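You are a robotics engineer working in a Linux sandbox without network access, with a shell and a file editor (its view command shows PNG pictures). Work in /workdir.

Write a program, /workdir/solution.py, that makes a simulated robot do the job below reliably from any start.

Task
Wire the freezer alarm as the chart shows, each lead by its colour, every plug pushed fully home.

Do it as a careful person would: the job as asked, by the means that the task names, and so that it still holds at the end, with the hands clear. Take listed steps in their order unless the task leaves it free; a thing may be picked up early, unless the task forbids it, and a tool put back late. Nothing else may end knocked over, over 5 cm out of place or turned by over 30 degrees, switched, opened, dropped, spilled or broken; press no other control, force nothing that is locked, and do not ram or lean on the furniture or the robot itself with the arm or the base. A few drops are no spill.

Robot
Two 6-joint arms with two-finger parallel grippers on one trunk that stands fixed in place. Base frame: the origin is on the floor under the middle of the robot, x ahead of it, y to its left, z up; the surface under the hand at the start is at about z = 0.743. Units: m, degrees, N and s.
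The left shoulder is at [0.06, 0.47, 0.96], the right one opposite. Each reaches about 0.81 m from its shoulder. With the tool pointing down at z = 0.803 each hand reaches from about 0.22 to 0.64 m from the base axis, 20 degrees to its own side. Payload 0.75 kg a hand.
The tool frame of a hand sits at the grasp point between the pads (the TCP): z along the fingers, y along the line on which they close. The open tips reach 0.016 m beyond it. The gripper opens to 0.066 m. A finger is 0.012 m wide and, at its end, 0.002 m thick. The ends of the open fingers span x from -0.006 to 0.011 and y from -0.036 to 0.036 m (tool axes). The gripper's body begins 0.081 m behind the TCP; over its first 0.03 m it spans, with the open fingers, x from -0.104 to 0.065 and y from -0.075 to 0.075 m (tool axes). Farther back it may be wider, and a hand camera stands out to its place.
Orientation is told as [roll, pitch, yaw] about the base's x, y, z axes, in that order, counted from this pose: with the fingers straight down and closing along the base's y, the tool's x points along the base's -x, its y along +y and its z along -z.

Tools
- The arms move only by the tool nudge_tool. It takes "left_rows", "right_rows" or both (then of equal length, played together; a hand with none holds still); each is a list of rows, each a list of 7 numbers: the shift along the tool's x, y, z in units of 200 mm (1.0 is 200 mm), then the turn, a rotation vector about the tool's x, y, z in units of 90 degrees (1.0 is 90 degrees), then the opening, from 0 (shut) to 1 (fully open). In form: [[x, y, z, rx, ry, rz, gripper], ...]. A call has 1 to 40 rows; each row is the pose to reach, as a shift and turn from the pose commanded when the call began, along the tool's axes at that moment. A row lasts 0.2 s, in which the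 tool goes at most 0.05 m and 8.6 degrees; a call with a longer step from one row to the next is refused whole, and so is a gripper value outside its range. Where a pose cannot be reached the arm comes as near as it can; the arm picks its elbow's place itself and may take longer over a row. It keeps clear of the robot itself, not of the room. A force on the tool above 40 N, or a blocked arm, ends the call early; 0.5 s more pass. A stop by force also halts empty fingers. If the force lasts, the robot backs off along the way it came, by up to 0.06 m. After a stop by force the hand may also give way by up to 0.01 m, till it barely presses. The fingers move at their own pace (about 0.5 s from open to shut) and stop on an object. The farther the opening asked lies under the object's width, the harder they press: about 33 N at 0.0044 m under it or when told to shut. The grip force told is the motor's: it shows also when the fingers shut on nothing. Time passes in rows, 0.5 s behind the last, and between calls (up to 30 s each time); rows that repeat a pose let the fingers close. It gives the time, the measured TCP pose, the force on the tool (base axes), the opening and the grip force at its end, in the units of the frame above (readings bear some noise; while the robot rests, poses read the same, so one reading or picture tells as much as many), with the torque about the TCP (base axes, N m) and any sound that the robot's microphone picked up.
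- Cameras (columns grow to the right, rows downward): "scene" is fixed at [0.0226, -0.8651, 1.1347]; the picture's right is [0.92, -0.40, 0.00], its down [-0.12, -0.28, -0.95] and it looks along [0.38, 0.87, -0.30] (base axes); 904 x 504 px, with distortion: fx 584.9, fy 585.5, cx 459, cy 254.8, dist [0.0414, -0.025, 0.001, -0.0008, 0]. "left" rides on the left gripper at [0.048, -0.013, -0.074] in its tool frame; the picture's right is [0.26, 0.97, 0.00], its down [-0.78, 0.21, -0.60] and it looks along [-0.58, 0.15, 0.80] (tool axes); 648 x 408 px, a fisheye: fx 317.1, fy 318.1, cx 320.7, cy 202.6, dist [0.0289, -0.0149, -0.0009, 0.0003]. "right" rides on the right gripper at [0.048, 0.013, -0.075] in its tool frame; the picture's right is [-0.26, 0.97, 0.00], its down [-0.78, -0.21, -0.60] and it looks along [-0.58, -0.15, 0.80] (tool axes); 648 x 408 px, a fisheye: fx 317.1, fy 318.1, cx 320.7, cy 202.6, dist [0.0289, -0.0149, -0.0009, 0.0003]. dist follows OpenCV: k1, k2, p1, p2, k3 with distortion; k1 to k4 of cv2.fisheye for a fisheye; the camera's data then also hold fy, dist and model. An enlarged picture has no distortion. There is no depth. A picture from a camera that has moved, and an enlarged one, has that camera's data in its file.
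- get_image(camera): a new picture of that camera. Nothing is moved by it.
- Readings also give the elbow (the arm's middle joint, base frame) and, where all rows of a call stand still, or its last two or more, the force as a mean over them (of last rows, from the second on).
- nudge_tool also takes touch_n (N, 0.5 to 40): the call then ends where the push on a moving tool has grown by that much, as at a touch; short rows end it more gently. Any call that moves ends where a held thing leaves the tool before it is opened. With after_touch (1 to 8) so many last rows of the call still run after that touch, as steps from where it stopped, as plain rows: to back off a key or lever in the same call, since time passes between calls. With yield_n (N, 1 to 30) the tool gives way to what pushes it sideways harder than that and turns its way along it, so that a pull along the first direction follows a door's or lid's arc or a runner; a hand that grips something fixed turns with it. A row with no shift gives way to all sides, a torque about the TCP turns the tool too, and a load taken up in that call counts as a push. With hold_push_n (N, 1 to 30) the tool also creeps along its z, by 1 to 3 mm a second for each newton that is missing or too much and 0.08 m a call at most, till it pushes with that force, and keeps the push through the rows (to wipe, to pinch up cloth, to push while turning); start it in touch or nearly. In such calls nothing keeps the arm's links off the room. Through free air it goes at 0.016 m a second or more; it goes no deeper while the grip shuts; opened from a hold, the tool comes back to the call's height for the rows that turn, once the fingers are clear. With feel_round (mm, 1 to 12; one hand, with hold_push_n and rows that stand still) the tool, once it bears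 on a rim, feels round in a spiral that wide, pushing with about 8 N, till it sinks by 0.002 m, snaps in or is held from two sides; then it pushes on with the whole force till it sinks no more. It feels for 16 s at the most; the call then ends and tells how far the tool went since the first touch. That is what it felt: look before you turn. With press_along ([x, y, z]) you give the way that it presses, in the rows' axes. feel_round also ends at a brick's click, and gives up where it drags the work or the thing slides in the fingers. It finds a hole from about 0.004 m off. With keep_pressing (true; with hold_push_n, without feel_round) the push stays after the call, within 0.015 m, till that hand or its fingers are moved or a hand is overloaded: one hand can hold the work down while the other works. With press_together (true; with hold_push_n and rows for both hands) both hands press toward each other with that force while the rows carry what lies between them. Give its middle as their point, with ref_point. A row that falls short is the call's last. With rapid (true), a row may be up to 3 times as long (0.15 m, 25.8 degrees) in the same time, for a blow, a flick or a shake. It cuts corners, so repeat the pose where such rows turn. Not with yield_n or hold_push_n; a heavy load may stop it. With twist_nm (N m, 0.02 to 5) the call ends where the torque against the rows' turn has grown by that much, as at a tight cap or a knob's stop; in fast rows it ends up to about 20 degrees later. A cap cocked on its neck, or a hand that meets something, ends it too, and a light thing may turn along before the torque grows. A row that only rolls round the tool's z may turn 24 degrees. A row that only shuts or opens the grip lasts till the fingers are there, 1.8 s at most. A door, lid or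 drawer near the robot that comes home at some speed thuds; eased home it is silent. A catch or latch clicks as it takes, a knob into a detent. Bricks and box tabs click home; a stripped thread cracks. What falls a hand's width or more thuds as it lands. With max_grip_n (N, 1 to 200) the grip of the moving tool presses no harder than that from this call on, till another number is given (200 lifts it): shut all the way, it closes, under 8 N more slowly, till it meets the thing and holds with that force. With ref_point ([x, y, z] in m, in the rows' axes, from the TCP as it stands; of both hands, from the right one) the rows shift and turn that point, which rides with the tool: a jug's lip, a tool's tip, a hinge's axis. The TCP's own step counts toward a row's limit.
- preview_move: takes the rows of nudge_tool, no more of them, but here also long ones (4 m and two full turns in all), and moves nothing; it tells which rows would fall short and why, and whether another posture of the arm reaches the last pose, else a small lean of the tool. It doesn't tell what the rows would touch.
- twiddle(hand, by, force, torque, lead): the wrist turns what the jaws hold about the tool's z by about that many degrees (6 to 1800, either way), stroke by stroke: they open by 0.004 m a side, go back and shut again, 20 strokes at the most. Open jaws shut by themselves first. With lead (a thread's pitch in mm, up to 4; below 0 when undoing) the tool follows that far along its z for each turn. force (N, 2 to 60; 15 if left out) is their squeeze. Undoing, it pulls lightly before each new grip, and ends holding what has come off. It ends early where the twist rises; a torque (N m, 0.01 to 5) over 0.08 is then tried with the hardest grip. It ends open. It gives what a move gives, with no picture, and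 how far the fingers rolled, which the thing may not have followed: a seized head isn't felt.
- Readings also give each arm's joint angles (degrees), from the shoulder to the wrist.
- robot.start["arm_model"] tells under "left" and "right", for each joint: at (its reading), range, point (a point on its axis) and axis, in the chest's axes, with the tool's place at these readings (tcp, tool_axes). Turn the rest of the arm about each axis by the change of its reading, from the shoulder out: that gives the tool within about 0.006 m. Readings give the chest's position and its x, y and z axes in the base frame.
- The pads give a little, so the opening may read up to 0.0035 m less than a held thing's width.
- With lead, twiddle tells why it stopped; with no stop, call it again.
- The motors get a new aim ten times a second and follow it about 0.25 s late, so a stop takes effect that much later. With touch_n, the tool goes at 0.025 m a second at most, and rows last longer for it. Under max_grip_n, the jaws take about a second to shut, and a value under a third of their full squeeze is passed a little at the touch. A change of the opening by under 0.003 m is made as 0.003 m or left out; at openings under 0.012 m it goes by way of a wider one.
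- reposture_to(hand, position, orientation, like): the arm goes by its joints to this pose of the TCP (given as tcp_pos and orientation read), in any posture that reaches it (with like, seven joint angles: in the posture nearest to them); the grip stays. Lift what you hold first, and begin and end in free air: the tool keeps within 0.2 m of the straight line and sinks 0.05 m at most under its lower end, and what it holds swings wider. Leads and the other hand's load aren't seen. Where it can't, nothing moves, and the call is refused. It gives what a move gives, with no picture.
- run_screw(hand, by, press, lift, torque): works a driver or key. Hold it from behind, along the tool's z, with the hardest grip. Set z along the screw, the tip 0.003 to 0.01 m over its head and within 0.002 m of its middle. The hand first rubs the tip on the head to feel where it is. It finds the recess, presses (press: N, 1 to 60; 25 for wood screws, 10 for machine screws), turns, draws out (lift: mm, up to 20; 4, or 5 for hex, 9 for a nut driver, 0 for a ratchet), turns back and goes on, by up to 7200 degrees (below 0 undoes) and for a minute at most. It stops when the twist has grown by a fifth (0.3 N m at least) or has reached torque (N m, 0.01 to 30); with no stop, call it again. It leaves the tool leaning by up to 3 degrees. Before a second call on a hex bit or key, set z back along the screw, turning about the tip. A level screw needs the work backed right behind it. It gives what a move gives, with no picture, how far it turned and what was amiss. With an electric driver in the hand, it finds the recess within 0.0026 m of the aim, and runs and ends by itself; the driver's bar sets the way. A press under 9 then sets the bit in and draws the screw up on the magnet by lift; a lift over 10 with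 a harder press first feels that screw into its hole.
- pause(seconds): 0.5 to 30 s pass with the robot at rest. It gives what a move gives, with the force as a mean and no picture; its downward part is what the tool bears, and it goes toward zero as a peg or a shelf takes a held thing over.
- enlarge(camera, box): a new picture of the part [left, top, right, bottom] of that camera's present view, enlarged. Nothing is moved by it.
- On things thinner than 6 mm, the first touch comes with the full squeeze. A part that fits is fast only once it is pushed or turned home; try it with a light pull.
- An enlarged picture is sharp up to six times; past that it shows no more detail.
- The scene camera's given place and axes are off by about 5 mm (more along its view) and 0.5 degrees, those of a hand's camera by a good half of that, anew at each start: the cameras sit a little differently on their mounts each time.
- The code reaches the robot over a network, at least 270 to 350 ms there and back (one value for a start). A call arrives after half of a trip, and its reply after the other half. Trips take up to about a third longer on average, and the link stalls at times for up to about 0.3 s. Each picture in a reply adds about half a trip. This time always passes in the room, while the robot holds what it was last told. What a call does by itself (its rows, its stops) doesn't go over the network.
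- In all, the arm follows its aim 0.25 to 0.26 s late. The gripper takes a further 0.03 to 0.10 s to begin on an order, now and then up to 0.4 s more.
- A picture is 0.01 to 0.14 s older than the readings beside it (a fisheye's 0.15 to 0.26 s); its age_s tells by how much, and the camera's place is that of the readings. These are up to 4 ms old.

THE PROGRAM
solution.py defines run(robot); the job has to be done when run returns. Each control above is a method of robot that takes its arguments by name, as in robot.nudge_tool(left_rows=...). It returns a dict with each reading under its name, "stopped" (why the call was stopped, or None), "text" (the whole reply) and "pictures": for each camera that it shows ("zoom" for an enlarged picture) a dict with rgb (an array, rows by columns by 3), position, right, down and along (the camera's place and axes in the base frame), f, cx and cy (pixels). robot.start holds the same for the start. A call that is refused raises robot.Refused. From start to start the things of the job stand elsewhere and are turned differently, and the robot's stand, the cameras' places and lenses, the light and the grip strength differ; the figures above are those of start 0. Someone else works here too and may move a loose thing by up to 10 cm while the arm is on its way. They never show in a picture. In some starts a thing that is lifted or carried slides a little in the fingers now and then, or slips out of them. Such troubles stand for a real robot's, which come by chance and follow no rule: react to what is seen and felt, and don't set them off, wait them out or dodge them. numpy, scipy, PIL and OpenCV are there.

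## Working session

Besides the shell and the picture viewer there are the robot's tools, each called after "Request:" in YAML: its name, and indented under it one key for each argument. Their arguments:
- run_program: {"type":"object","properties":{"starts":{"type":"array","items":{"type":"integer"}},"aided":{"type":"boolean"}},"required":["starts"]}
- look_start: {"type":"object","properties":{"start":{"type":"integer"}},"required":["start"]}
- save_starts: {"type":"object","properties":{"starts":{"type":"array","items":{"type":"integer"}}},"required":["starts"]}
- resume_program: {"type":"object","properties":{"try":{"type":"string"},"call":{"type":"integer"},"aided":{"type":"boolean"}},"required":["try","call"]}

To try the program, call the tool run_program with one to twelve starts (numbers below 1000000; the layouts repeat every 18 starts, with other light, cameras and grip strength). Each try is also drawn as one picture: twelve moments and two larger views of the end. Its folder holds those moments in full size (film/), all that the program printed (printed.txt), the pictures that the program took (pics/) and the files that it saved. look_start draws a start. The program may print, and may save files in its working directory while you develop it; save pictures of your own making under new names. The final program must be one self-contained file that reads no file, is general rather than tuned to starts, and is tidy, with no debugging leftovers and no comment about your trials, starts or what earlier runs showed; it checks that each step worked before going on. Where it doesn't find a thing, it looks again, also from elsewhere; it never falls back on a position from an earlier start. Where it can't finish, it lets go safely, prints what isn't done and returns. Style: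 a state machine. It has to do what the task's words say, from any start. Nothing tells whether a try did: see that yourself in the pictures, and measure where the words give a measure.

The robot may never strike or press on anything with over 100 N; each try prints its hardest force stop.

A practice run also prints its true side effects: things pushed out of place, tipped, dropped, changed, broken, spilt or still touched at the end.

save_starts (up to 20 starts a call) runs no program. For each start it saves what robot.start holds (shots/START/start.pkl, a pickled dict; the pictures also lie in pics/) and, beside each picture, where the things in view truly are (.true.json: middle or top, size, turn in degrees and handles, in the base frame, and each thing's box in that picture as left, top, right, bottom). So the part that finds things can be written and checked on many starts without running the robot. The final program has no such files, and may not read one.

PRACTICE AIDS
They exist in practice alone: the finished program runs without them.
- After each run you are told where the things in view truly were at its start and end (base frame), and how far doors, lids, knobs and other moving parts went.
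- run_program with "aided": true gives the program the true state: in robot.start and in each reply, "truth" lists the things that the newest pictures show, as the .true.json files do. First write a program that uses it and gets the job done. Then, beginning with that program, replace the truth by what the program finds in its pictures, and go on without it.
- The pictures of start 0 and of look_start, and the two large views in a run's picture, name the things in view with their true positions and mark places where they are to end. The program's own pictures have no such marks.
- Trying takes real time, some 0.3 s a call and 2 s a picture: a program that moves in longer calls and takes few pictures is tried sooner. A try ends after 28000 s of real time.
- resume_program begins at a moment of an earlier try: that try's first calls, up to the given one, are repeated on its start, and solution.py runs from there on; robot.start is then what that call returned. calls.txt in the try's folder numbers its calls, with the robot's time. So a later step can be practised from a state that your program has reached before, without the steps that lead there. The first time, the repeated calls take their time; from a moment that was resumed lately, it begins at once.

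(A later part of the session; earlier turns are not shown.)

Request:
run_program:
  starts: [0,1,2,3,4,5]
  aided: true

```text
start 0: the program ran to its end; ended at 10 s after 8 calls; force stops 0; side effects: none; picture: runs/013_start0/film.png
truly, at the start (base frame, m): green lead middle [0.351, -0.156, 0.746]; green plug middle [0.368, 0.098, 0.749], turned -4.0 degrees; green plug middle [0.334, -0.409, 0.749], turned 176.0 degrees; yellow lead middle [0.437, 0.157, 0.746]; yellow plug middle [0.468, 0.369, 0.749], turned -8.0 degrees; yellow plug middle [0.406, -0.055, 0.749], turned 172.0 degrees; purple lead middle [0.46, -0.188, 0.746]; purple plug middle [0.478, 0.065, 0.749], turned -4.0 degrees; purple plug middle [0.444, -0.441, 0.749], turned 176.0 degrees; orange lead middle [0.351, 0.079, 0.746]; orange plug middle [0.426, 0.373, 0.749], turned -14.0 degrees; orange plug middle [0.276, -0.216, 0.749], turned 166.0 degrees; red lead middle [0.463, -0.021, 0.746]; red plug middle [0.522, 0.224, 0.749], turned -14.0 degrees; red plug middle [0.403, -0.266, 0.749], turned 166.0 degrees
truly, at the end (base frame, m): green lead middle [0.351, -0.156, 0.746]; green plug middle [0.368, 0.098, 0.749], turned -4.0 degrees; green plug middle [0.334, -0.409, 0.749], turned 176.0 degrees; yellow lead middle [0.437, 0.157, 0.746]; yellow plug middle [0.468, 0.369, 0.749], turned -8.0 degrees; yellow plug middle [0.406, -0.055, 0.749], turned 172.0 degrees; purple lead middle [0.46, -0.188, 0.746]; purple plug middle [0.478, 0.065, 0.749], turned -4.0 degrees; purple plug middle [0.444, -0.441, 0.749], turned 176.0 degrees; orange lead middle [0.351, 0.079, 0.746]; orange plug middle [0.426, 0.373, 0.749], turned -14.0 degrees; orange plug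 middle [0.276, -0.216, 0.749], turned 166.0 degrees; red lead middle [0.463, -0.021, 0.746]; red plug middle [0.522, 0.224, 0.749], turned -14.0 degrees; red plug middle [0.403, -0.266, 0.749], turned 166.0 degrees
#1 [ 301.   299.8 1002.1] [-0.18 -0.96  0.65  0.21  0.02 -0.24]
#5 [ 300.8 -300.1 1002. ] [ 0.05 -0.64  0.39  0.06  0.4  -0.19]
real 10 cpu 0

start 1: the program ran to its end; ended at 9 s after 8 calls; force stops 0; side effects: none; picture: runs/013_start1/film.png
truly, at the start (base frame, m): green lead middle [0.375, -0.113, 0.739]; green plug middle [0.304, 0.131, 0.741], turned -163.0 degrees; green plug middle [0.429, -0.361, 0.741], turned 13.0 degrees; yellow lead middle [0.376, 0.101, 0.737]; yellow plug middle [0.352, 0.314, 0.741], turned 9.0 degrees; yellow plug middle [0.397, -0.112, 0.741], turned -174.0 degrees; purple lead middle [0.447, -0.026, 0.737]; purple plug middle [0.453, 0.228, 0.741], turned -1.0 degrees; purple plug middle [0.444, -0.28, 0.741], turned 179.0 degrees; orange lead middle [0.28, 0.132, 0.737]; orange plug middle [0.247, 0.434, 0.741], turned 6.0 degrees; orange plug middle [0.312, -0.17, 0.741], turned -174.0 degrees; red lead middle [0.339, -0.082, 0.737]; red plug middle [0.316, 0.162, 0.741], turned 22.0 degrees; red plug middle [0.317, -0.332, 0.741], turned 175.0 degrees
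truly, at the end (base frame, m): green lead middle [0.375, -0.113, 0.739]; green plug middle [0.304, 0.131, 0.741], turned -163.0 degrees; green plug middle [0.429, -0.361, 0.741], turned 13.0 degrees; yellow lead middle [0.376, 0.101, 0.737]; yellow plug middle [0.352, 0.314, 0.741], turned 9.0 degrees; yellow plug middle [0.397, -0.112, 0.741], turned -174.0 degrees; purple lead middle [0.447, -0.026, 0.737]; purple plug middle [0.453, 0.228, 0.741], turned -1.0 degrees; purple plug middle [0.444, -0.28, 0.741], turned 179.0 degrees; orange lead middle [0.28, 0.132, 0.737]; orange plug middle [0.247, 0.434, 0.741], turned 6.0 degrees; orange plug middle [0.312, -0.17, 0.741], turned -174.0 degrees; red lead middle [0.339, -0.082, 0.737]; red plug middle [0.316, 0.162, 0.741], turned 22.0 degrees; red plug middle [0.317, -0.332, 0.741], turned 175.0 degrees
#1 [ 299.1  299.6 1001.8] [ 0.1  -0.33 -0.02  0.06  0.67 -0.03]
#5 [ 300.7 -299.4 1004.2] [ 0.04 -0.57  0.79  0.32  0.03  0.07]
real 9 cpu 0

start 2: the program ran to its end; ended at 10 s after 8 calls; force stops 0; side effects: none; picture: runs/013_start2/film.png
truly, at the start (base frame, m): green lead middle [0.381, -0.259, 0.744]; green plug middle [0.378, -0.005, 0.748], turned 1.0 degrees; green plug middle [0.386, -0.513, 0.748], turned -179.0 degrees; yellow lead middle [0.437, -0.058, 0.744]; yellow plug middle [0.443, 0.155, 0.748], turned -1.0 degrees; yellow plug middle [0.432, -0.272, 0.748], turned 179.0 degrees; purple lead middle [0.53, -0.181, 0.744]; purple plug middle [0.526, 0.072, 0.748], turned 1.0 degrees; purple plug middle [0.536, -0.435, 0.748], turned -179.0 degrees; orange lead middle [0.299, -0.086, 0.744]; orange plug middle [0.296, 0.218, 0.748], turned 1.0 degrees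; orange plug middle [0.304, -0.39, 0.748], turned -179.0 degrees; red lead middle [0.398, -0.164, 0.744]; red plug middle [0.403, 0.088, 0.748], turned -1.0 degrees; red plug middle [0.393, -0.415, 0.748], turned 179.0 degrees
truly, at the end (base frame, m): green lead middle [0.381, -0.259, 0.744]; green plug middle [0.378, -0.005, 0.748], turned 1.0 degrees; green plug middle [0.386, -0.513, 0.748], turned -179.0 degrees; yellow lead middle [0.437, -0.058, 0.744]; yellow plug middle [0.443, 0.155, 0.748], turned -1.0 degrees; yellow plug middle [0.432, -0.272, 0.748], turned 179.0 degrees; purple lead middle [0.53, -0.181, 0.744]; purple plug middle [0.526, 0.072, 0.748], turned 1.0 degrees; purple plug middle [0.536, -0.435, 0.748], turned -179.0 degrees; orange lead middle [0.299, -0.086, 0.744]; orange plug middle [0.296, 0.218, 0.748], turned 1.0 degrees; orange plug middle [0.304, -0.39, 0.748], turned -179.0 degrees; red lead middle [0.398, -0.164, 0.744]; red plug middle [0.403, 0.088, 0.748], turned -1.0 degrees; red plug middle [0.393, -0.415, 0.748], turned 179.0 degrees
#1 [ 299.5  299.9 1002.4] [-0.03 -0.45  0.18  0.14  0.4  -0.02]
#5 [ 301.5 -300.3  999.8] [-0.12  0.2   0.58  0.46  0.24 -0.11]
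real 10 cpu 0

start 3: the program ran to its end; ended at 10 s after 8 calls; force stops 0; side effects: none; picture: runs/013_start3/film.png
truly, at the start (base frame, m): green lead middle [0.289, -0.074, 0.745]; green plug middle [0.269, 0.179, 0.749], turned 5.0 degrees; green plug middle [0.31, -0.327, 0.749], turned -175.0 degrees; yellow lead middle [0.412, 0.181, 0.745]; yellow plug middle [0.363, 0.389, 0.749], turned 13.0 degrees; yellow plug middle [0.46, -0.028, 0.749], turned -167.0 degrees; purple lead middle [0.402, -0.042, 0.746]; purple plug middle [0.363, 0.206, 0.749], turned 15.0 degrees; purple plug middle [0.429, -0.292, 0.749], turned -165.0 degrees; orange lead middle [0.253, 0.134, 0.745]; orange plug middle [0.245, 0.438, 0.749], turned 1.0 degrees; orange plug middle [0.26, -0.17, 0.749], turned -179.0 degrees; red lead middle [0.408, -0.049, 0.745]; red plug middle [0.319, 0.185, 0.749], turned 10.0 degrees; red plug middle [0.491, -0.285, 0.749], turned -166.0 degrees
truly, at the end (base frame, m): green lead middle [0.289, -0.074, 0.745]; green plug middle [0.269, 0.179, 0.749], turned 5.0 degrees; green plug middle [0.31, -0.327, 0.749], turned -175.0 degrees; yellow lead middle [0.412, 0.181, 0.745]; yellow plug middle [0.363, 0.389, 0.749], turned 13.0 degrees; yellow plug middle [0.46, -0.028, 0.749], turned -167.0 degrees; purple lead middle [0.402, -0.042, 0.746]; purple plug middle [0.363, 0.206, 0.749], turned 15.0 degrees; purple plug middle [0.429, -0.292, 0.749], turned -165.0 degrees; orange lead middle [0.253, 0.134, 0.745]; orange plug middle [0.245, 0.438, 0.749], turned 1.0 degrees; orange plug middle [0.26, -0.17, 0.749], turned -179.0 degrees; red lead middle [0.408, -0.049, 0.745]; red plug middle [0.319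, 0.185, 0.749], turned 10.0 degrees; red plug middle [0.491, -0.285, 0.749], turned -166.0 degrees
#1 [ 300.   299.7 1001.7] [-0.01 -0.59  0.23  0.1   0.47  0.05]
#5 [ 301.4 -299.6 1002.5] [ 0.03 -0.76  0.64  0.04  0.28 -0.07]
real 10 cpu 1

start 4: the program ran to its end; ended at 9 s after 8 calls; force stops 0; side effects: none; picture: runs/013_start4/film.png
truly, at the start (base frame, m): green lead middle [0.282, -0.104, 0.752]; green plug middle [0.332, 0.145, 0.756], turned -11.0 degrees; green plug middle [0.233, -0.354, 0.756], turned 169.0 degrees; yellow lead middle [0.416, 0.17, 0.752]; yellow plug middle [0.444, 0.382, 0.756], turned -8.0 degrees; yellow plug middle [0.387, -0.042, 0.756], turned 172.0 degrees; purple lead middle [0.382, 0.036, 0.752]; purple plug middle [0.382, 0.289, 0.756], turned 0.0 degrees; purple plug middle [0.379, -0.218, 0.756], turned 178.0 degrees; orange lead middle [0.341, 0.115, 0.752]; orange plug middle [0.38, 0.416, 0.756], turned -7.0 degrees; orange plug middle [0.302, -0.187, 0.756], turned 173.0 degrees; red lead middle [0.352, -0.133, 0.752]; red plug middle [0.395, 0.114, 0.756], turned -13.0 degrees; red plug middle [0.311, -0.382, 0.756], turned 170.0 degrees
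truly, at the end (base frame, m): green lead middle [0.282, -0.104, 0.752]; green plug middle [0.332, 0.145, 0.756], turned -11.0 degrees; green plug middle [0.233, -0.354, 0.756], turned 169.0 degrees; yellow lead middle [0.416, 0.17, 0.752]; yellow plug middle [0.444, 0.382, 0.756], turned -8.0 degrees; yellow plug middle [0.387, -0.042, 0.756], turned 172.0 degrees; purple lead middle [0.382, 0.036, 0.752]; purple plug middle [0.382, 0.289, 0.756], turned 0.0 degrees; purple plug middle [0.379, -0.218, 0.756], turned 178.0 degrees; orange lead middle [0.341, 0.115, 0.752]; orange plug middle [0.38, 0.416, 0.756], turned -7.0 degrees; orange plug middle [0.302, -0.187, 0.756], turned 173.0 degrees; red lead middle [0.352, -0.133, 0.752]; red plug middle [0.395, 0.114, 0.756], turned -13.0 degrees; red plug middle [0.311, -0.382, 0.756], turned 170.0 degrees
#1 [ 300.   298.6 1002.2] [ 0.16 -0.67  0.43  0.13  0.37  0.15]
#5 [ 301.3 -301.5  998.1] [ 0.37 -0.89 -0.13  0.03  0.95  0.43]
real 10 cpu 1

start 5: the program ran to its end; ended at 10 s after 8 calls; force stops 0; side effects: none; picture: runs/013_start5/film.png
truly, at the start (base frame, m): green lead middle [0.344, -0.165, 0.733]; green plug middle [0.33, 0.089, 0.737], turned 3.0 degrees; green plug middle [0.362, -0.418, 0.737], turned -176.0 degrees; yellow lead middle [0.451, 0.107, 0.733]; yellow plug middle [0.472, 0.32, 0.737], turned -6.0 degrees; yellow plug middle [0.43, -0.106, 0.737], turned 174.0 degrees; purple lead middle [0.481, -0.073, 0.733]; purple plug middle [0.488, 0.181, 0.737], turned -1.0 degrees; purple plug middle [0.477, -0.327, 0.737], turned 179.0 degrees; orange lead middle [0.316, -0.022, 0.733]; orange plug middle [0.323, 0.282, 0.737], turned -1.0 degrees; orange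 plug middle [0.31, -0.326, 0.737], turned 179.0 degrees; red lead middle [0.423, -0.143, 0.733]; red plug middle [0.412, 0.108, 0.737], turned 3.0 degrees; red plug middle [0.434, -0.395, 0.737], turned -177.0 degrees
truly, at the end (base frame, m): green lead middle [0.344, -0.165, 0.733]; green plug middle [0.33, 0.089, 0.737], turned 3.0 degrees; green plug middle [0.362, -0.418, 0.737], turned -176.0 degrees; yellow lead middle [0.451, 0.107, 0.733]; yellow plug middle [0.472, 0.32, 0.737], turned -6.0 degrees; yellow plug middle [0.43, -0.106, 0.737], turned 174.0 degrees; purple lead middle [0.481, -0.073, 0.733]; purple plug middle [0.488, 0.181, 0.737], turned -1.0 degrees; purple plug middle [0.477, -0.327, 0.737], turned 179.0 degrees; orange lead middle [0.316, -0.022, 0.733]; orange plug middle [0.323, 0.282, 0.737], turned -1.0 degrees; orange plug middle [0.31, -0.326, 0.737], turned 179.0 degrees; red lead middle [0.423, -0.143, 0.733]; red plug middle [0.412, 0.108, 0.737], turned 3.0 degrees; red plug middle [0.434, -0.395, 0.737], turned -177.0 degrees
#1 [ 300.8  298.5 1001.9] [ 0.12 -0.82  0.57  0.11  0.37  0.29]
#5 [ 301.6 -300.9 1002.9] [ 0.22 -0.66  0.59  0.11  0.19  0.29]
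real 10 cpu 1
```

```bash
cd /workdir/src; ls -la; cat s1_geometry.py s2_model.py
```

```text
total 116
drwxr-xr-x 2 agent agent  4096 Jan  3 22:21 .
drwxr-xr-x 9 agent agent  4096 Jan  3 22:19 ..
-rw-r--r-- 1 agent agent   530 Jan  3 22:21 build.py
-rw-r--r-- 1 agent agent  3137 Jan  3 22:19 glyphs.txt
-rw-r--r-- 1 agent agent  1973 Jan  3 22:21 hook.py
-rw-r--r-- 1 agent agent  2378 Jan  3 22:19 s1_geometry.py
-rw-r--r-- 1 agent agent  9495 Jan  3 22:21 s2_model.py
-rw-r--r-- 1 agent agent 14519 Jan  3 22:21 s3_vision.py
-rw-r--r-- 1 agent agent 12383 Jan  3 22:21 s4_arm.py
-rw-r--r-- 1 agent agent 40748 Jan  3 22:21 sol.py
-rw-r--r-- 1 agent agent   397 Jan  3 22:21 t1.py
-rw-r--r-- 1 agent agent   264 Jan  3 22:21 x1.py
"""Wire the freezer alarm as its chart shows, with every plug pushed fully home.

Lengths are in millimetres. Poses are 4 x 4 matrices, most of them in the board's frame: its origin
is the alarm unit's middle socket, x runs into the sockets, y to the left and z up. A plug's frame
sits where the pin leaves the body, with x along the pin. The state machine is the class Wiring.
"""
import itertools
from collections import Counter
from dataclasses import dataclass

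import cv2
import numpy as np
from scipy.optimize import least_squares, linear_sum_assignment
from scipy.spatial.transform import Rotation


class Setback(Exception):
    """A step did not work out; the state machine decides how to go on."""


# ---------------------------------------------------------------------------------------------
# Poses
# ---------------------------------------------------------------------------------------------

def frame(rotation, position):
    pose = np.eye(4)
    pose[:3, :3], pose[:3, 3] = rotation, position
    return pose


def shift(x=0.0, y=0.0, z=0.0):
    return frame(np.eye(3), (x, y, z))


def turn(axis, degrees):
    i, j = {"x": (1, 2), "y": (2, 0), "z": (0, 1)}[axis]
    pose = np.eye(4)
    pose[i, i] = pose[j, j] = np.cos(np.radians(degrees))
    pose[j, i] = np.sin(np.radians(degrees))
    pose[i, j] = -pose[j, i]
    return pose


def invert(pose):
    return frame(pose[:3, :3].T, -pose[:3, :3].T @ pose[:3, 3])


def apply(pose, points):
    return np.asarray(points, float) @ pose[:3, :3].T + pose[:3, 3]


def from_vector(vector):
    """The pose for a shift and a rotation vector in degrees."""
    return frame(Rotation.from_rotvec(np.radians(vector[3:])).as_matrix(), vector[:3])


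def to_vector(pose):
    return np.r_[pose[:3, 3], np.degrees(Rotation.from_matrix(pose[:3, :3]).as_rotvec())]


def heading(pose):
    """The direction of a pose's x axis as seen from above, in degrees."""
    return np.degrees(np.arctan2(pose[1, 0], pose[0, 0]))


def unit(vectors):
    return vectors / (np.linalg.norm(vectors, axis=-1, keepdims=True) + 1e-12)


def grid(*axes):
    return np.stack(np.meshgrid(*axes, indexing="ij"), -1).reshape(-1, len(axes)).astype(float)


def fill(low, high, step):
    """Points that fill a box, corners included."""
    return grid(*(np.linspace(a, b, int(np.ceil((b - a) / step)) + 1) for a, b in zip(low, high)))


# ---------------------------------------------------------------------------------------------
# The things of the job
# ---------------------------------------------------------------------------------------------

@dataclass(frozen=True)
class Socket:
    name: str
    y: float
    on_alarm: bool
    radius: float = 2.2
    depth: float = 14.0

    def __str__(self):
        return f"the alarm's {self.name}" if self.on_alarm else f"the {self.name} box"


SOCKETS = (
    Socket("LAMP", 360, False), Socket("WHITE FREEZER", 220, False),
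    Socket("A", 90, True), Socket("B", 45, True), Socket("BELL", 0, True),
    Socket("LAMP", -45, True), Socket("DC IN", -90, True, 3.25, 10.0),
    Socket("BLACK FREEZER", -180, False), Socket("BELL", -280, False),
    Socket("BATTERY", -380, False, 3.25, 10.0),
)
BOXES = {
    "lamp": ((0, 325, -30), (68, 395, 33)),
    "dome": ((16, 342, 33), (52, 378, 72)),
    "white": ((0, 179, -30), (60, 261, 37)),
    "white probe": ((22, 212, 37), (38, 228, 77)),
    "alarm": ((0, -119, -30), (80, 119, 62)),
    "black": ((0, -221, -30), (60, -139, 37)),
    "black probe": ((22, -188, 37), (38, -172, 77)),
    "bell": ((0, -316, -30), (70, -244, 43)),
    "battery": ((0, -416, -30), (85, -344, 37)),
    "board": ((-8, -440, -45), (98, 425, -30)),
    "chart": ((165, -215, -45), (330, 215, 330)),
}
TABLE_Z = -45.0
TABLE_HEIGHT = 743.0
WORK_AREA = ((-335, -655), (40, 655))
PLUG_RADIUS = 6.5
PLUG_Z = TABLE_Z + PLUG_RADIUS
PLUG_MIDDLE = -14.0
PLUG_BODY = ((0, 5.8), (-0.2, 6.3), (-0.7, 6.5), (-26.7, 6.5), (-27.35, 6.33), (-27.83, 5.85),
             (-28, 5.2))
PLUG_SLEEVE = ((-28, 4.2), (-38, 3.05))
PLUG_PIN = ((0, 3.2), (14, 3.2))
PLUG_CORD = ((-38, 2.4), (-52, 4.0))

# Lowest and highest hue in degrees, and least saturation.
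LEAD_COLOURS = {
    "red": (-20, 12, 0.5), "orange": (12, 36, 0.5), "yellow": (38, 70, 0.45),
    "green": (95, 170, 0.4), "purple": (250, 310, 0.35),
}
COLOURS = {**LEAD_COLOURS, "blue": (195, 240, 0.5), "wood": (20, 50, 0.25)}

# Text, y of its middle, z of its base line, height, width, and whether it is light on dark.
LABELS = (
    ("LAMP", 360.0, 12.32, 14.05, 58.72, True), ("WHITE", 220.1, 24.15, 8.7, 40.32, False),
    ("FREEZER", 220.0, 10.5, 8.7, 58.45, False), ("A", 90.05, 12.0, 12.86, 13.47, False),
    ("B", 45.1, 12.0, 12.88, 13.6, False), ("BELL", 0.15, 13.53, 9.63, 37.03, False),
    ("LAMP", -44.95, 14.15, 9.02, 36.9, False), ("DC IN", -89.82, 13.92, 9.36, 37.24, False),
    ("Frostrell", 87.9, 43.67, 7.08, 41.47, False), ("FREEZER", 37.45, 43.67, 7.08, 48.38, False),
    ("ALARM", -7.8, 43.67, 7.08, 37.34, False), ("BLACK", -180.0, 24.15, 8.7, 43.85, True),
    ("FREEZER", -180.0, 10.5, 8.7, 58.45, True), ("BELL", -280.0, 16.35, 16.26, 61.44, True),
    ("BATTERY", -380.0, 17.18, 9.21, 61.61, True),
)

# The typeface at a height of 100: each letter's advance, outline and holes.
GLYPHS = {
    "A": (105.0, "101,0 80,0 72,26 33,26 25,0 4,0 40,100 65,100 | 52,85 38,41 67,41"),
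    "B": (105.0, "91,10 80,3 71,1 10,0 10,100 67,99 80,96 86,91 92,82 91,67 84,57 74,53 87,49 "
                 "97,38 98,24 96,16 | 71,67 71,76 66,82 57,84 31,84 31,60 60,60 66,62 | 77,34 "
                 "72,41 63,44 31,44 31,16 69,17 76,24"),
    "C": (105.0, "67,-1 49,-1 29,5 19,12 9,29 6,50 9,72 19,88 34,98 56,101 76,98 91,89 100,74 "
                 "81,69 76,77 70,82 62,85 51,85 37,79 30,69 27,56 28,40 32,27 40,19 52,15 68,17 "
                 "77,23 83,34 101,27 94,15 87,8 80,4"),
    "D": (105.0, "85,87 95,72 99,51 96,32 88,17 79,8 64,2 10,0 10,100 61,99 75,94 | 63,80 50,84 "
                 "31,84 31,16 53,16 61,19 67,23 74,32 78,46 77,61 72,72"),
    "E": (96.9, "10,0 10,100 88,100 88,84 31,84 31,59 84,59 84,43 31,43 31,16 91,16 91,0"),
    "F": (88.8, "83,100 83,84 31,84 31,53 82,53 82,37 31,37 31,0 10,0 10,100"),
    "H": (105.0, "95,0 74,0 74,43 31,43 31,0 10,0 10,100 31,100 31,60 74,60 74,100 95,100"),
    "I": (40.4, "10,0 10,100 31,100 31,0"),
    "K": (105.0, "104,0 79,0 43,46 31,36 31,0 10,0 10,100 31,100 31,55 76,100 100,100 57,58"),
    "L": (88.8, "84,0 10,0 10,100 31,100 31,16 84,16"),
    "M": (121.1, "111,0 93,0 93,82 68,0 53,0 27,82 28,0 10,0 10,100 38,100 61,25 83,100 111,100"),
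    "N": (105.0, "95,0 71,0 27,77 28,0 10,0 10,100 34,100 78,22 77,100 95,100"),
    "P": (96.9, "82,92 90,82 92,73 91,59 86,49 78,41 66,36 31,35 31,0 10,0 10,100 60,100 75,96 "
                "| 69,77 58,83 31,84 31,51 56,51 65,54 70,63"),
    "R": (105.0, "102,0 78,0 55,38 31,38 31,0 10,0 10,100 71,99 80,97 90,90 97,75 96,60 87,48 "
                 "75,42 | 74,77 63,83 31,84 31,54 61,54 70,57 75,65"),
    "T": (88.8, "87,100 87,84 55,84 55,0 34,0 34,84 2,84 2,100"),
    "W": (137.2, "111,0 86,0 69,79 50,0 25,0 0,100 21,100 39,20 57,100 81,100 98,20 116,100 "
                 "137,100"),
    "Y": (96.9, "59,0 38,0 38,41 2,100 24,100 48,58 73,100 95,100 59,41"),
    "Z": (88.8, "85,0 4,0 4,15 58,84 10,84 10,100 82,100 82,85 28,16 85,16"),
    "r": (56.6, "10,0 10,77 29,77 29,60 35,72 39,76 46,78 54,77 54,61 46,62 39,60 32,51 30,41 "
                "30,0"),
    "o": (88.8, "83,38 81,22 73,9 60,1 44,-1 28,1 16,9 8,22 6,38 8,55 16,68 28,76 44,78 61,76 "
                "73,68 81,55 | 52,63 39,64 35,62 29,53 27,38 28,27 33,17 39,13 49,13 54,15 "
                "60,24 62,38 61,50 58,58"),
    "s": (80.8, "69,7 55,0 35,-1 19,2 9,10 5,19 23,22 28,14 41,12 51,13 56,19 56,24 52,27 22,35"
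                " 11,44 9,51 8,59 10,65 17,72 27,77 45,78 57,76 68,69 73,58 55,56 51,63 41,65 "
                "30,63 26,57 28,53 31,51 59,43 70,36 74,30 75,22 74,16"),
    "t": (48.4, "30,-1 22,0 16,4 13,10 11,63 2,63 2,77 12,77 19,95 31,95 31,77 46,77 46,63 "
                "31,63 32,19 36,13 47,13 47,1"),
    "e": (80.8, "42,-1 26,1 15,9 8,21 6,39 8,56 15,68 27,76 42,78 56,75 67,67 74,54 76,35 27,35"
                " 30,20 38,13 49,13 53,16 56,21 75,19 67,8 56,1 | 27,47 57,47 52,61 48,64 42,66"
                " 35,64 31,61"),
    "l": (40.4, "10,0 10,105 30,105 30,0"),
    " ": (40.4, ""),
}
KERNING = {"AT": -10.8, "RY": -5.4, " A": -8.0}


def set_text(text):
    """The text's outlines, each with a flag for holes, and its width."""
    outlines, x = [], 0.0
    for index, letter in enumerate(text):
        advance, shape = GLYPHS[letter]
        for number, part in enumerate(filter(None, shape.split("|"))):
            corners = np.array([corner.split(",") for corner in part.split()], float)
            outlines.append((corners + (x, 0), number > 0))
        x += advance + KERNING.get(text[index:index + 2], 0)
    return outlines, x


def trace(corners, step, closed=True):
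    """Evenly spaced points along a polyline, with its direction at each."""
    corners = np.vstack([corners, corners[:1]]) if closed else np.asarray(corners, float)
    sides = np.diff(corners, axis=0)
    ends = np.r_[0, np.cumsum(np.linalg.norm(sides, axis=1))]
    along = np.arange(step / 2, ends[-1], step)
    side = np.searchsorted(ends, along) - 1
    directions = unit(sides[side])
    return corners[side] + directions * (along - ends[side])[:, None], directions


def face_edges():
    """Points on the edges of all labels and sockets, with normals toward the lighter side."""
    loops = []
    for text, middle, base, height, width, light in LABELS:
        outlines, length = set_text(text)
        for corners, hole in outlines:
            y = middle - (corners[:, 0] / length - 0.5) * width
            loops.append((np.c_[y, base + corners[:, 1] * height / 100], light != hole))
    angles = np.linspace(0, 2 * np.pi, 24, endpoint=False)
    for socket in SOCKETS:
        loops.append((socket.radius * np.c_[np.cos(angles), np.sin(angles)] + (socket.y, 0), False))
    points, normals = [], []
    for corners, light in loops:
        along, directions = trace(corners, 0.8)
        inward = np.sign(cv2.contourArea(np.float32(corners), True))
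        points.append(along)
        normals.append(directions[:, ::-1] * (-1, 1) * (inward if light else -inward))
    return tuple(np.insert(np.vstack(part), 0, 0, axis=1) for part in (points, normals))


FACE_POINTS, FACE_NORMALS = face_edges()


def revolve(profile):
    """The corners of a solid of revolution about x."""
    angles = np.linspace(0, 2 * np.pi, 40, endpoint=False)
    return np.vstack([np.c_[np.full(40, x), radius * np.cos(angles), radius * np.sin(angles)]
                      for x, radius in profile])


# ---------------------------------------------------------------------------------------------
# The hand, in its tool frame
# ---------------------------------------------------------------------------------------------

TOOL_DOWN = np.diag([-1.0, 1.0, -1.0, 1.0])
FULL_OPENING = 66.0
TIP_Z = 16.0
TIP_HALF_WIDTH = 5.1
HAND_BODY = np.vstack([fill(low, high, 13) for low, high in (
    ((-22, -76, -98), (22, 76, -74)), ((-35, -25, -133), (34, 25, -90)),
    ((-112, -21, -132), (-55, 21, -85)), ((45, -23, -98), (66, 23, -76)),
    ((-28, -28, -230), (28, 28, -133)))])
PLATFORM = ((-400, -625, 785), (180, 625, 836))


def finger_points(opening, side):
    """Points on the long edges of one finger."""
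    z = np.linspace(TIP_Z, -74, 16)
    half_width = np.interp(z, (-75, -50, TIP_Z), (22, 28, TIP_HALF_WIDTH))
    inner = np.interp(z, (-50, TIP_Z), (6, 0))
    outer = np.interp(z, (-50, -35, TIP_Z), (27, 24, 1.5))
    return np.vstack([np.c_[edge * half_width, side * (opening / 2 + face), z]
                      for edge in (-1, 1) for face in (inner, outer)])
```

```bash
cd /workdir/src; cat s3_vision.py
```

```text
# ---------------------------------------------------------------------------------------------
# Pictures
# ---------------------------------------------------------------------------------------------

class Picture:
    """A picture with its lens, its camera's pose and a mask of what the fingers leave free."""

    def __init__(self, data, gains=1.0):
        self.rgb = np.float32(data["rgb"] * np.asarray(gains))
        self.size = np.array(self.rgb.shape[1::-1])
        self.focal = np.array([data["f"], data.get("fy", data["f"])])
        self.centre = np.array([data["cx"], data["cy"]])
        self.model, self.distortion = data.get("model"), data.get("dist")
        left, _, right = np.linalg.svd(np.column_stack([data["right"], data["down"], data["along"]]))
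        self.pose = frame(left @ right, 1000 * np.array(data["position"]))
        self.free = np.ones(self.rgb.shape[:2], np.float32)

    def project(self, points):
        """Pixels of points that are given in the camera's frame."""
        across, ahead, k = points[..., :2], points[..., 2:], self.distortion
        if self.model == "fisheye":
            radius = np.linalg.norm(across, axis=-1, keepdims=True) + 1e-9
            angle = np.minimum(np.arctan2(radius, ahead), 1.7)
            flat = across / radius * angle * np.polyval([*k[::-1], 1], angle ** 2)
        else:
            flat = np.clip(across / np.maximum(ahead, 0.1), -2, 2)
            if k is not None:
                square = (flat ** 2).sum(-1, keepdims=True)
                flat = flat * np.polyval([k[1], k[0], 1], np.minimum(square, 1.5))
        return flat * self.focal + self.centre

    def pixels(self, points):
        return self.project(apply(invert(self.pose), points))

    def mask_fingers(self, tool, opening):
        for side in (-1, 1):
            self.blank(self.free, apply(tool, finger_points(opening, side)))

    def blank(self, mask, points):
        """Clears the part of a mask that a convex solid in the camera's frame covers."""
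        hull = cv2.convexHull(np.int32(np.round(self.project(points))))
        cv2.fillConvexPoly(mask, hull, 0)
        cv2.polylines(mask, [hull], True, 0, 4)


def sample(image, pixels):
    """The image's values at any array of pixels; zero outside it."""
    flat = np.float32(pixels).reshape(-1, 2)
    padded = np.pad(flat, ((0, 1024 - len(flat) % 1024), (0, 0))).reshape(-1, 1024, 2)
    values = cv2.remap(image, padded, None, cv2.INTER_LINEAR).reshape(-1, *image.shape[2:])
    return values[:len(flat)].reshape(*pixels.shape[:-1], *image.shape[2:])


def white_balance(picture):
    """The channel gains that make the picture's table and walls grey."""
    _, saturation, value = cv2.split(cv2.cvtColor(picture.rgb, cv2.COLOR_RGB2HSV))
    pale = (saturation < 0.35) & (value > 60) & (value < 245)
    grey = np.median(picture.rgb[pale], axis=0) if pale.any() else np.ones(3)
    return grey.mean() / grey


def colour_masks(rgb, names):
    hue, saturation, value = cv2.split(cv2.cvtColor(rgb, cv2.COLOR_RGB2HSV))
    masks = {}
    for name in names:
        low, high, least = COLOURS[name]
        masks[name] = np.float32(((hue - low) % 360 < high - low) & (saturation > least)
                                 & (saturation * value > 22))
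    return masks


def guess_board(pictures):
    """A rough pose of the board in the base frame, from the colours of its parts."""
    patches = {
        "blue": np.vstack([fill((5, -411, 37), (80, -349, 37), 25),
                           fill((0, -411, -25), (0, -349, 10), 25)]),
        "red": np.vstack([fill((4, -312, 43), (66, -248, 43), 25),
                          fill((0, -312, -25), (0, -248, 10), 25)]),
        "orange": fill((26, 352, 48), (42, 368, 60), 16),
        "wood": np.vstack([fill((-7, -430, -34), (-7, 415, -34), 40),
                           grid((10, 45, 80), (-430, 150, 295, 412), (-30,))]),
    }
    places = grid(np.arange(340, 660, 10), np.arange(-300, 301, 10), (TABLE_HEIGHT - TABLE_Z,))
    yaws = np.arange(-26, 27, 2)
    scores = np.zeros((len(yaws), len(places)))
    for picture in pictures:
        for name, mask in colour_masks(picture.rgb, patches).items():
            mask = cv2.GaussianBlur(mask, (0, 0), 2.5)
            for row, yaw in enumerate(yaws):
                points = places[:, None] + apply(turn("z", yaw), patches[name])
                scores[row] += sample(mask, picture.pixels(points)).mean(1)
    row, column = np.unravel_index(scores.argmax(), scores.shape)
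    note("board guess", places[column], yaws[row], scores.max())  # DEV
    if scores.max() < 1.2:
        raise Setback("the board is not in sight")
    return shift(*places[column]) @ turn("z", yaws[row])


# ---------------------------------------------------------------------------------------------
# Fitting outlines to pictures
# ---------------------------------------------------------------------------------------------

@dataclass
class Fit:
    """A pose in the camera's frame, with the share of its outline that the picture bears out."""
    pose: np.ndarray
    support: float
    weights: np.ndarray
    origin: np.ndarray = None


class Outline:
    """The edges of a known thing in a picture. A subclass gives the edges at a pose and an image,
    contrast, that rises along their normals."""

    def __init__(self, picture, contrast):
        self.picture = picture
        self.contrast = cv2.GaussianBlur(contrast, (0, 0), 0.8)

    def edges(self, pose):
        """Points in the thing's frame, their pixels and their normals in the picture."""
        raise NotImplementedError

    def flatten(self, pose, points, tangents, rising):
        pixels, ahead, aside = (self.picture.project(apply(pose, points + 0.1 * step))
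                                for step in (0, tangents, rising))
        normals = unit(ahead - pixels)[:, ::-1] * (1, -1)
        return points, pixels, normals * np.sign((normals * (aside - pixels)).sum(1))[:, None]

    def slopes(self, lines, reach):
        values = sample(self.contrast, lines)
        return values[:, 2:] - values[:, :-2]

    def search(self, poses, reach, blur):
        """The best of these poses, shifted across the view by up to reach pixels."""
        scale = min(1.0, 1.2 / blur)
        smooth = cv2.resize(cv2.GaussianBlur(self.contrast, (0, 0), blur), None, fx=scale, fy=scale)
        field = np.dstack([cv2.Sobel(smooth, cv2.CV_32F, *order) for order in ((1, 0), (0, 1))])
        strength = np.linalg.norm(field, axis=2, keepdims=True)
        field /= strength + 0.3 * np.percentile(strength, 99) + 1e-6
        pad, best = int(reach * scale) + 1, (-np.inf, poses[0])
        for pose in poses:
            _, pixels, normals = self.edges(pose)
            if len(pixels) < 20:
                continue
            cells = np.int32(np.round((pixels + 0.5) * scale - 0.5))
            corner, span = cells.min(0), np.ptp(cells, axis=0) + 1
            template = np.zeros((span[1], span[0], 2), np.float32)
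            np.add.at(template, tuple((cells - corner).T[::-1]), normals)
            window = cv2.warpAffine(field, np.float32(np.c_[np.eye(2), pad - corner]),
                                    tuple(int(side) for side in span + 2 * pad))
            _, score, _, place = cv2.minMaxLoc(cv2.matchTemplate(window, template, cv2.TM_CCORR))
            if score / len(pixels) > best[0]:
                offset = (np.array(place) - pad) / scale / self.picture.focal * pose[2, 3]
                best = score / len(pixels), shift(*offset) @ pose
        return best[1]

    def locate(self, pose, reach):
        """The edges in view, each moved to the strongest step within reach pixels, if any."""
        points, pixels, normals = self.edges(pose)
        seen = sample(self.picture.free, pixels) > 0.99
        if seen.sum() < 30:
            raise Setback("too little of the thing is in view")
        points, pixels, normals = points[seen], pixels[seen], normals[seen]
        along = np.arange(-reach - 1, reach + 1.01, 0.5)
        slopes = self.slopes(pixels[:, None] + normals[:, None] * along[:, None], reach)
        rows, peaks = np.arange(len(points)), slopes[:, 1:-1].argmax(1) + 1
        before, peak, after = (slopes[rows, peaks + step] for step in (-1, 0, 1))
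        found = (peak >= np.maximum(before, after)) & (peak > 0.25 * np.percentile(peak, 85))
        offsets = along[peaks + 1] + 0.25 * (before - after) / (before - 2 * peak + after - 1e-9)
        targets = pixels + normals * offsets[:, None]
        return points[found], targets[found], normals[found], len(points)

    def refine(self, pose, prior, reaches):
        """Moves the outline onto the picture's edges; prior gives a pose's weighted misfit."""
        for reach in reaches:
            points, targets, normals, count = self.locate(pose, reach)

            def misfit(trial):
                gaps = ((self.picture.project(apply(trial, points)) - targets) * normals).sum(1)
                return np.r_[gaps, prior(trial)]

            for _ in range(4):
                gaps = misfit(pose)
                slopes = np.column_stack([misfit(pose @ from_vector(step)) - gaps
                                          for step in 0.001 * np.eye(6)]) / 0.001
                weights = np.ones(len(gaps))
                spread = reach / 4
                weights[:len(points)] = 40 / count / (spread ** 2 + gaps[:len(points)] ** 2)
                information = slopes.T @ (slopes * weights[:, None]) + 1e-4 * np.eye(6)
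                pose = pose @ from_vector(-np.linalg.solve(information, slopes.T @ (weights * gaps)))
        doubt = np.linalg.inv(information) + np.diag([0.4, 0.4, 0.4, 0.15, 0.15, 0.15]) ** 2
        support = (abs(gaps[:len(points)]) < reach / 2).sum() / count
        draw(self, pose, targets)  # DEV
        return Fit(pose, support, np.linalg.inv(np.linalg.cholesky(doubt)))


def near(expected, millimetres, degrees):
    """A prior that keeps a pose about this near to the expected one."""
    spread = np.r_[np.broadcast_to(millimetres, 3), np.broadcast_to(degrees, 3)]
    return lambda pose: to_vector(invert(expected) @ pose) / spread


class LabelOutline(Outline):
    """The labels and sockets within a span to either side of an origin on the boxes' fronts."""

    def __init__(self, picture, origin, span):
        super().__init__(picture, picture.rgb.mean(2))
        chosen = abs(FACE_POINTS[:, 1] - origin[1, 3]) < span
        self.points, self.rising = FACE_POINTS[chosen] - origin[:3, 3], FACE_NORMALS[chosen]

    def edges(self, pose):
        return self.flatten(pose, self.points, np.cross(self.rising, (1, 0, 0)), self.rising)


class FingerOutline(Outline):
    """The ends of both fingers against a lighter ground."""

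    def __init__(self, picture, opening):
        super().__init__(picture, np.sqrt(picture.rgb.max(2)))
        parts = []
        for side in (-1, 1):
            corners = np.array(FINGER_END) * (1, side, 1) + (0, side * opening / 2, 0)
            points, tangents = trace(corners, 0.3, closed=False)
            parts.append(np.hstack([points, tangents, unit(points - corners.mean(0))]))
        self.shape = np.hsplit(np.vstack(parts), 3)

    def edges(self, pose):
        return self.flatten(pose, *self.shape)


class PlugOutline(Outline):
    """The silhouette of a plug's body and sleeve."""

    SOLIDS = [revolve(part) for part in (PLUG_BODY, PLUG_SLEEVE, PLUG_PIN, PLUG_CORD)]

    def __init__(self, picture, colour):
        self.rgb = cv2.GaussianBlur(picture.rgb, (0, 0), 0.7)
        hue, saturation, value = cv2.split(cv2.cvtColor(self.rgb, cv2.COLOR_RGB2HSV))
        low, high, _ = COLOURS[colour]
        astray = abs((hue - (low + high) / 2 + 180) % 360 - 180) / (high - low)
        tint = np.clip(2.2 - 3 * astray, 0, 1) * saturation * value / (value + 30)
        super().__init__(picture, np.float32(tint))

    def edges(self, pose):
        parts = []
        for solid in self.SOLIDS[:2]:
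            flat = np.float32(self.picture.project(apply(pose, solid)))
            points, tangents = trace(solid[cv2.convexHull(flat, returnPoints=False)[:, 0]], 0.25)
            edge = self.flatten(pose, points, tangents, unit(solid.mean(0) - points))
            bare = np.ones_like(self.picture.free)
            for other in self.SOLIDS:
                if other is not solid:
                    self.picture.blank(bare, apply(pose, other))
            parts.append([part[sample(bare, edge[1]) > 0.99] for part in edge])
        return [np.vstack(part) for part in zip(*parts)]

    def slopes(self, lines, reach):
        if reach > 4:
            return super().slopes(lines, reach)
        values = np.sqrt(sample(self.rgb, lines))
        return np.linalg.norm(values[:, 2:] - values[:, :-2], axis=2)


def fit_fingers(picture, mount, opening):
    """The camera's true pose in the tool frame."""
    picture.free[:] = 1
    outline, expected = FingerOutline(picture, opening), invert(mount)
    trials = [shift(*expected[:3, 3] * change) @ expected for change in np.arange(-0.15, 0.16, 0.015)]
    pose = outline.search(trials, 0.12 * picture.focal[0], 2.0)
    fit = outline.refine(pose, near(expected, 5, 0.3), (8, 4, 2, 2))
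    note("fingers", fit.support, to_vector(invert(fit.pose) @ expected))  # DEV
    if fit.support < 0.7:
        raise Setback("the fingertips do not stand out")
    return invert(fit.pose)


def fit_labels(picture, y, doubt):
    """Where the labels near y are, if the picture's pose is good to within doubt millimetres."""
    origin = shift(0, y, 15)
    expected = invert(picture.pose) @ origin
    distance = np.linalg.norm(expected[:3, 3])
    scale = picture.focal[0] / distance
    steps = int(doubt / distance * 20)
    trials = [shift(*expected[:3, 3] * (1 + 0.035 * farther)) @ turn("z", 2 * rolled)
              @ frame(expected[:3, :3], 0)
              for farther, rolled in itertools.product(range(-steps, steps + 1), repeat=2)]
    outline = LabelOutline(picture, origin, 65)
    pose = outline.search(trials, doubt * scale, max(1.0, 0.5 * scale))
    prior = near(expected, doubt, doubt / 12)
    pose = outline.refine(pose, prior, (max(3.0, scale), 3, 2)).pose
    fit = LabelOutline(picture, origin, 200).refine(pose, prior, (2, 2, 1.5))
    note("labels", y, "support", fit.support, "moved", to_vector(invert(expected) @ fit.pose))  # DEV
    if fit.support < 0.55:
        raise Setback("the labels are not where they were expected")
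    fit.origin = origin
    return fit
```

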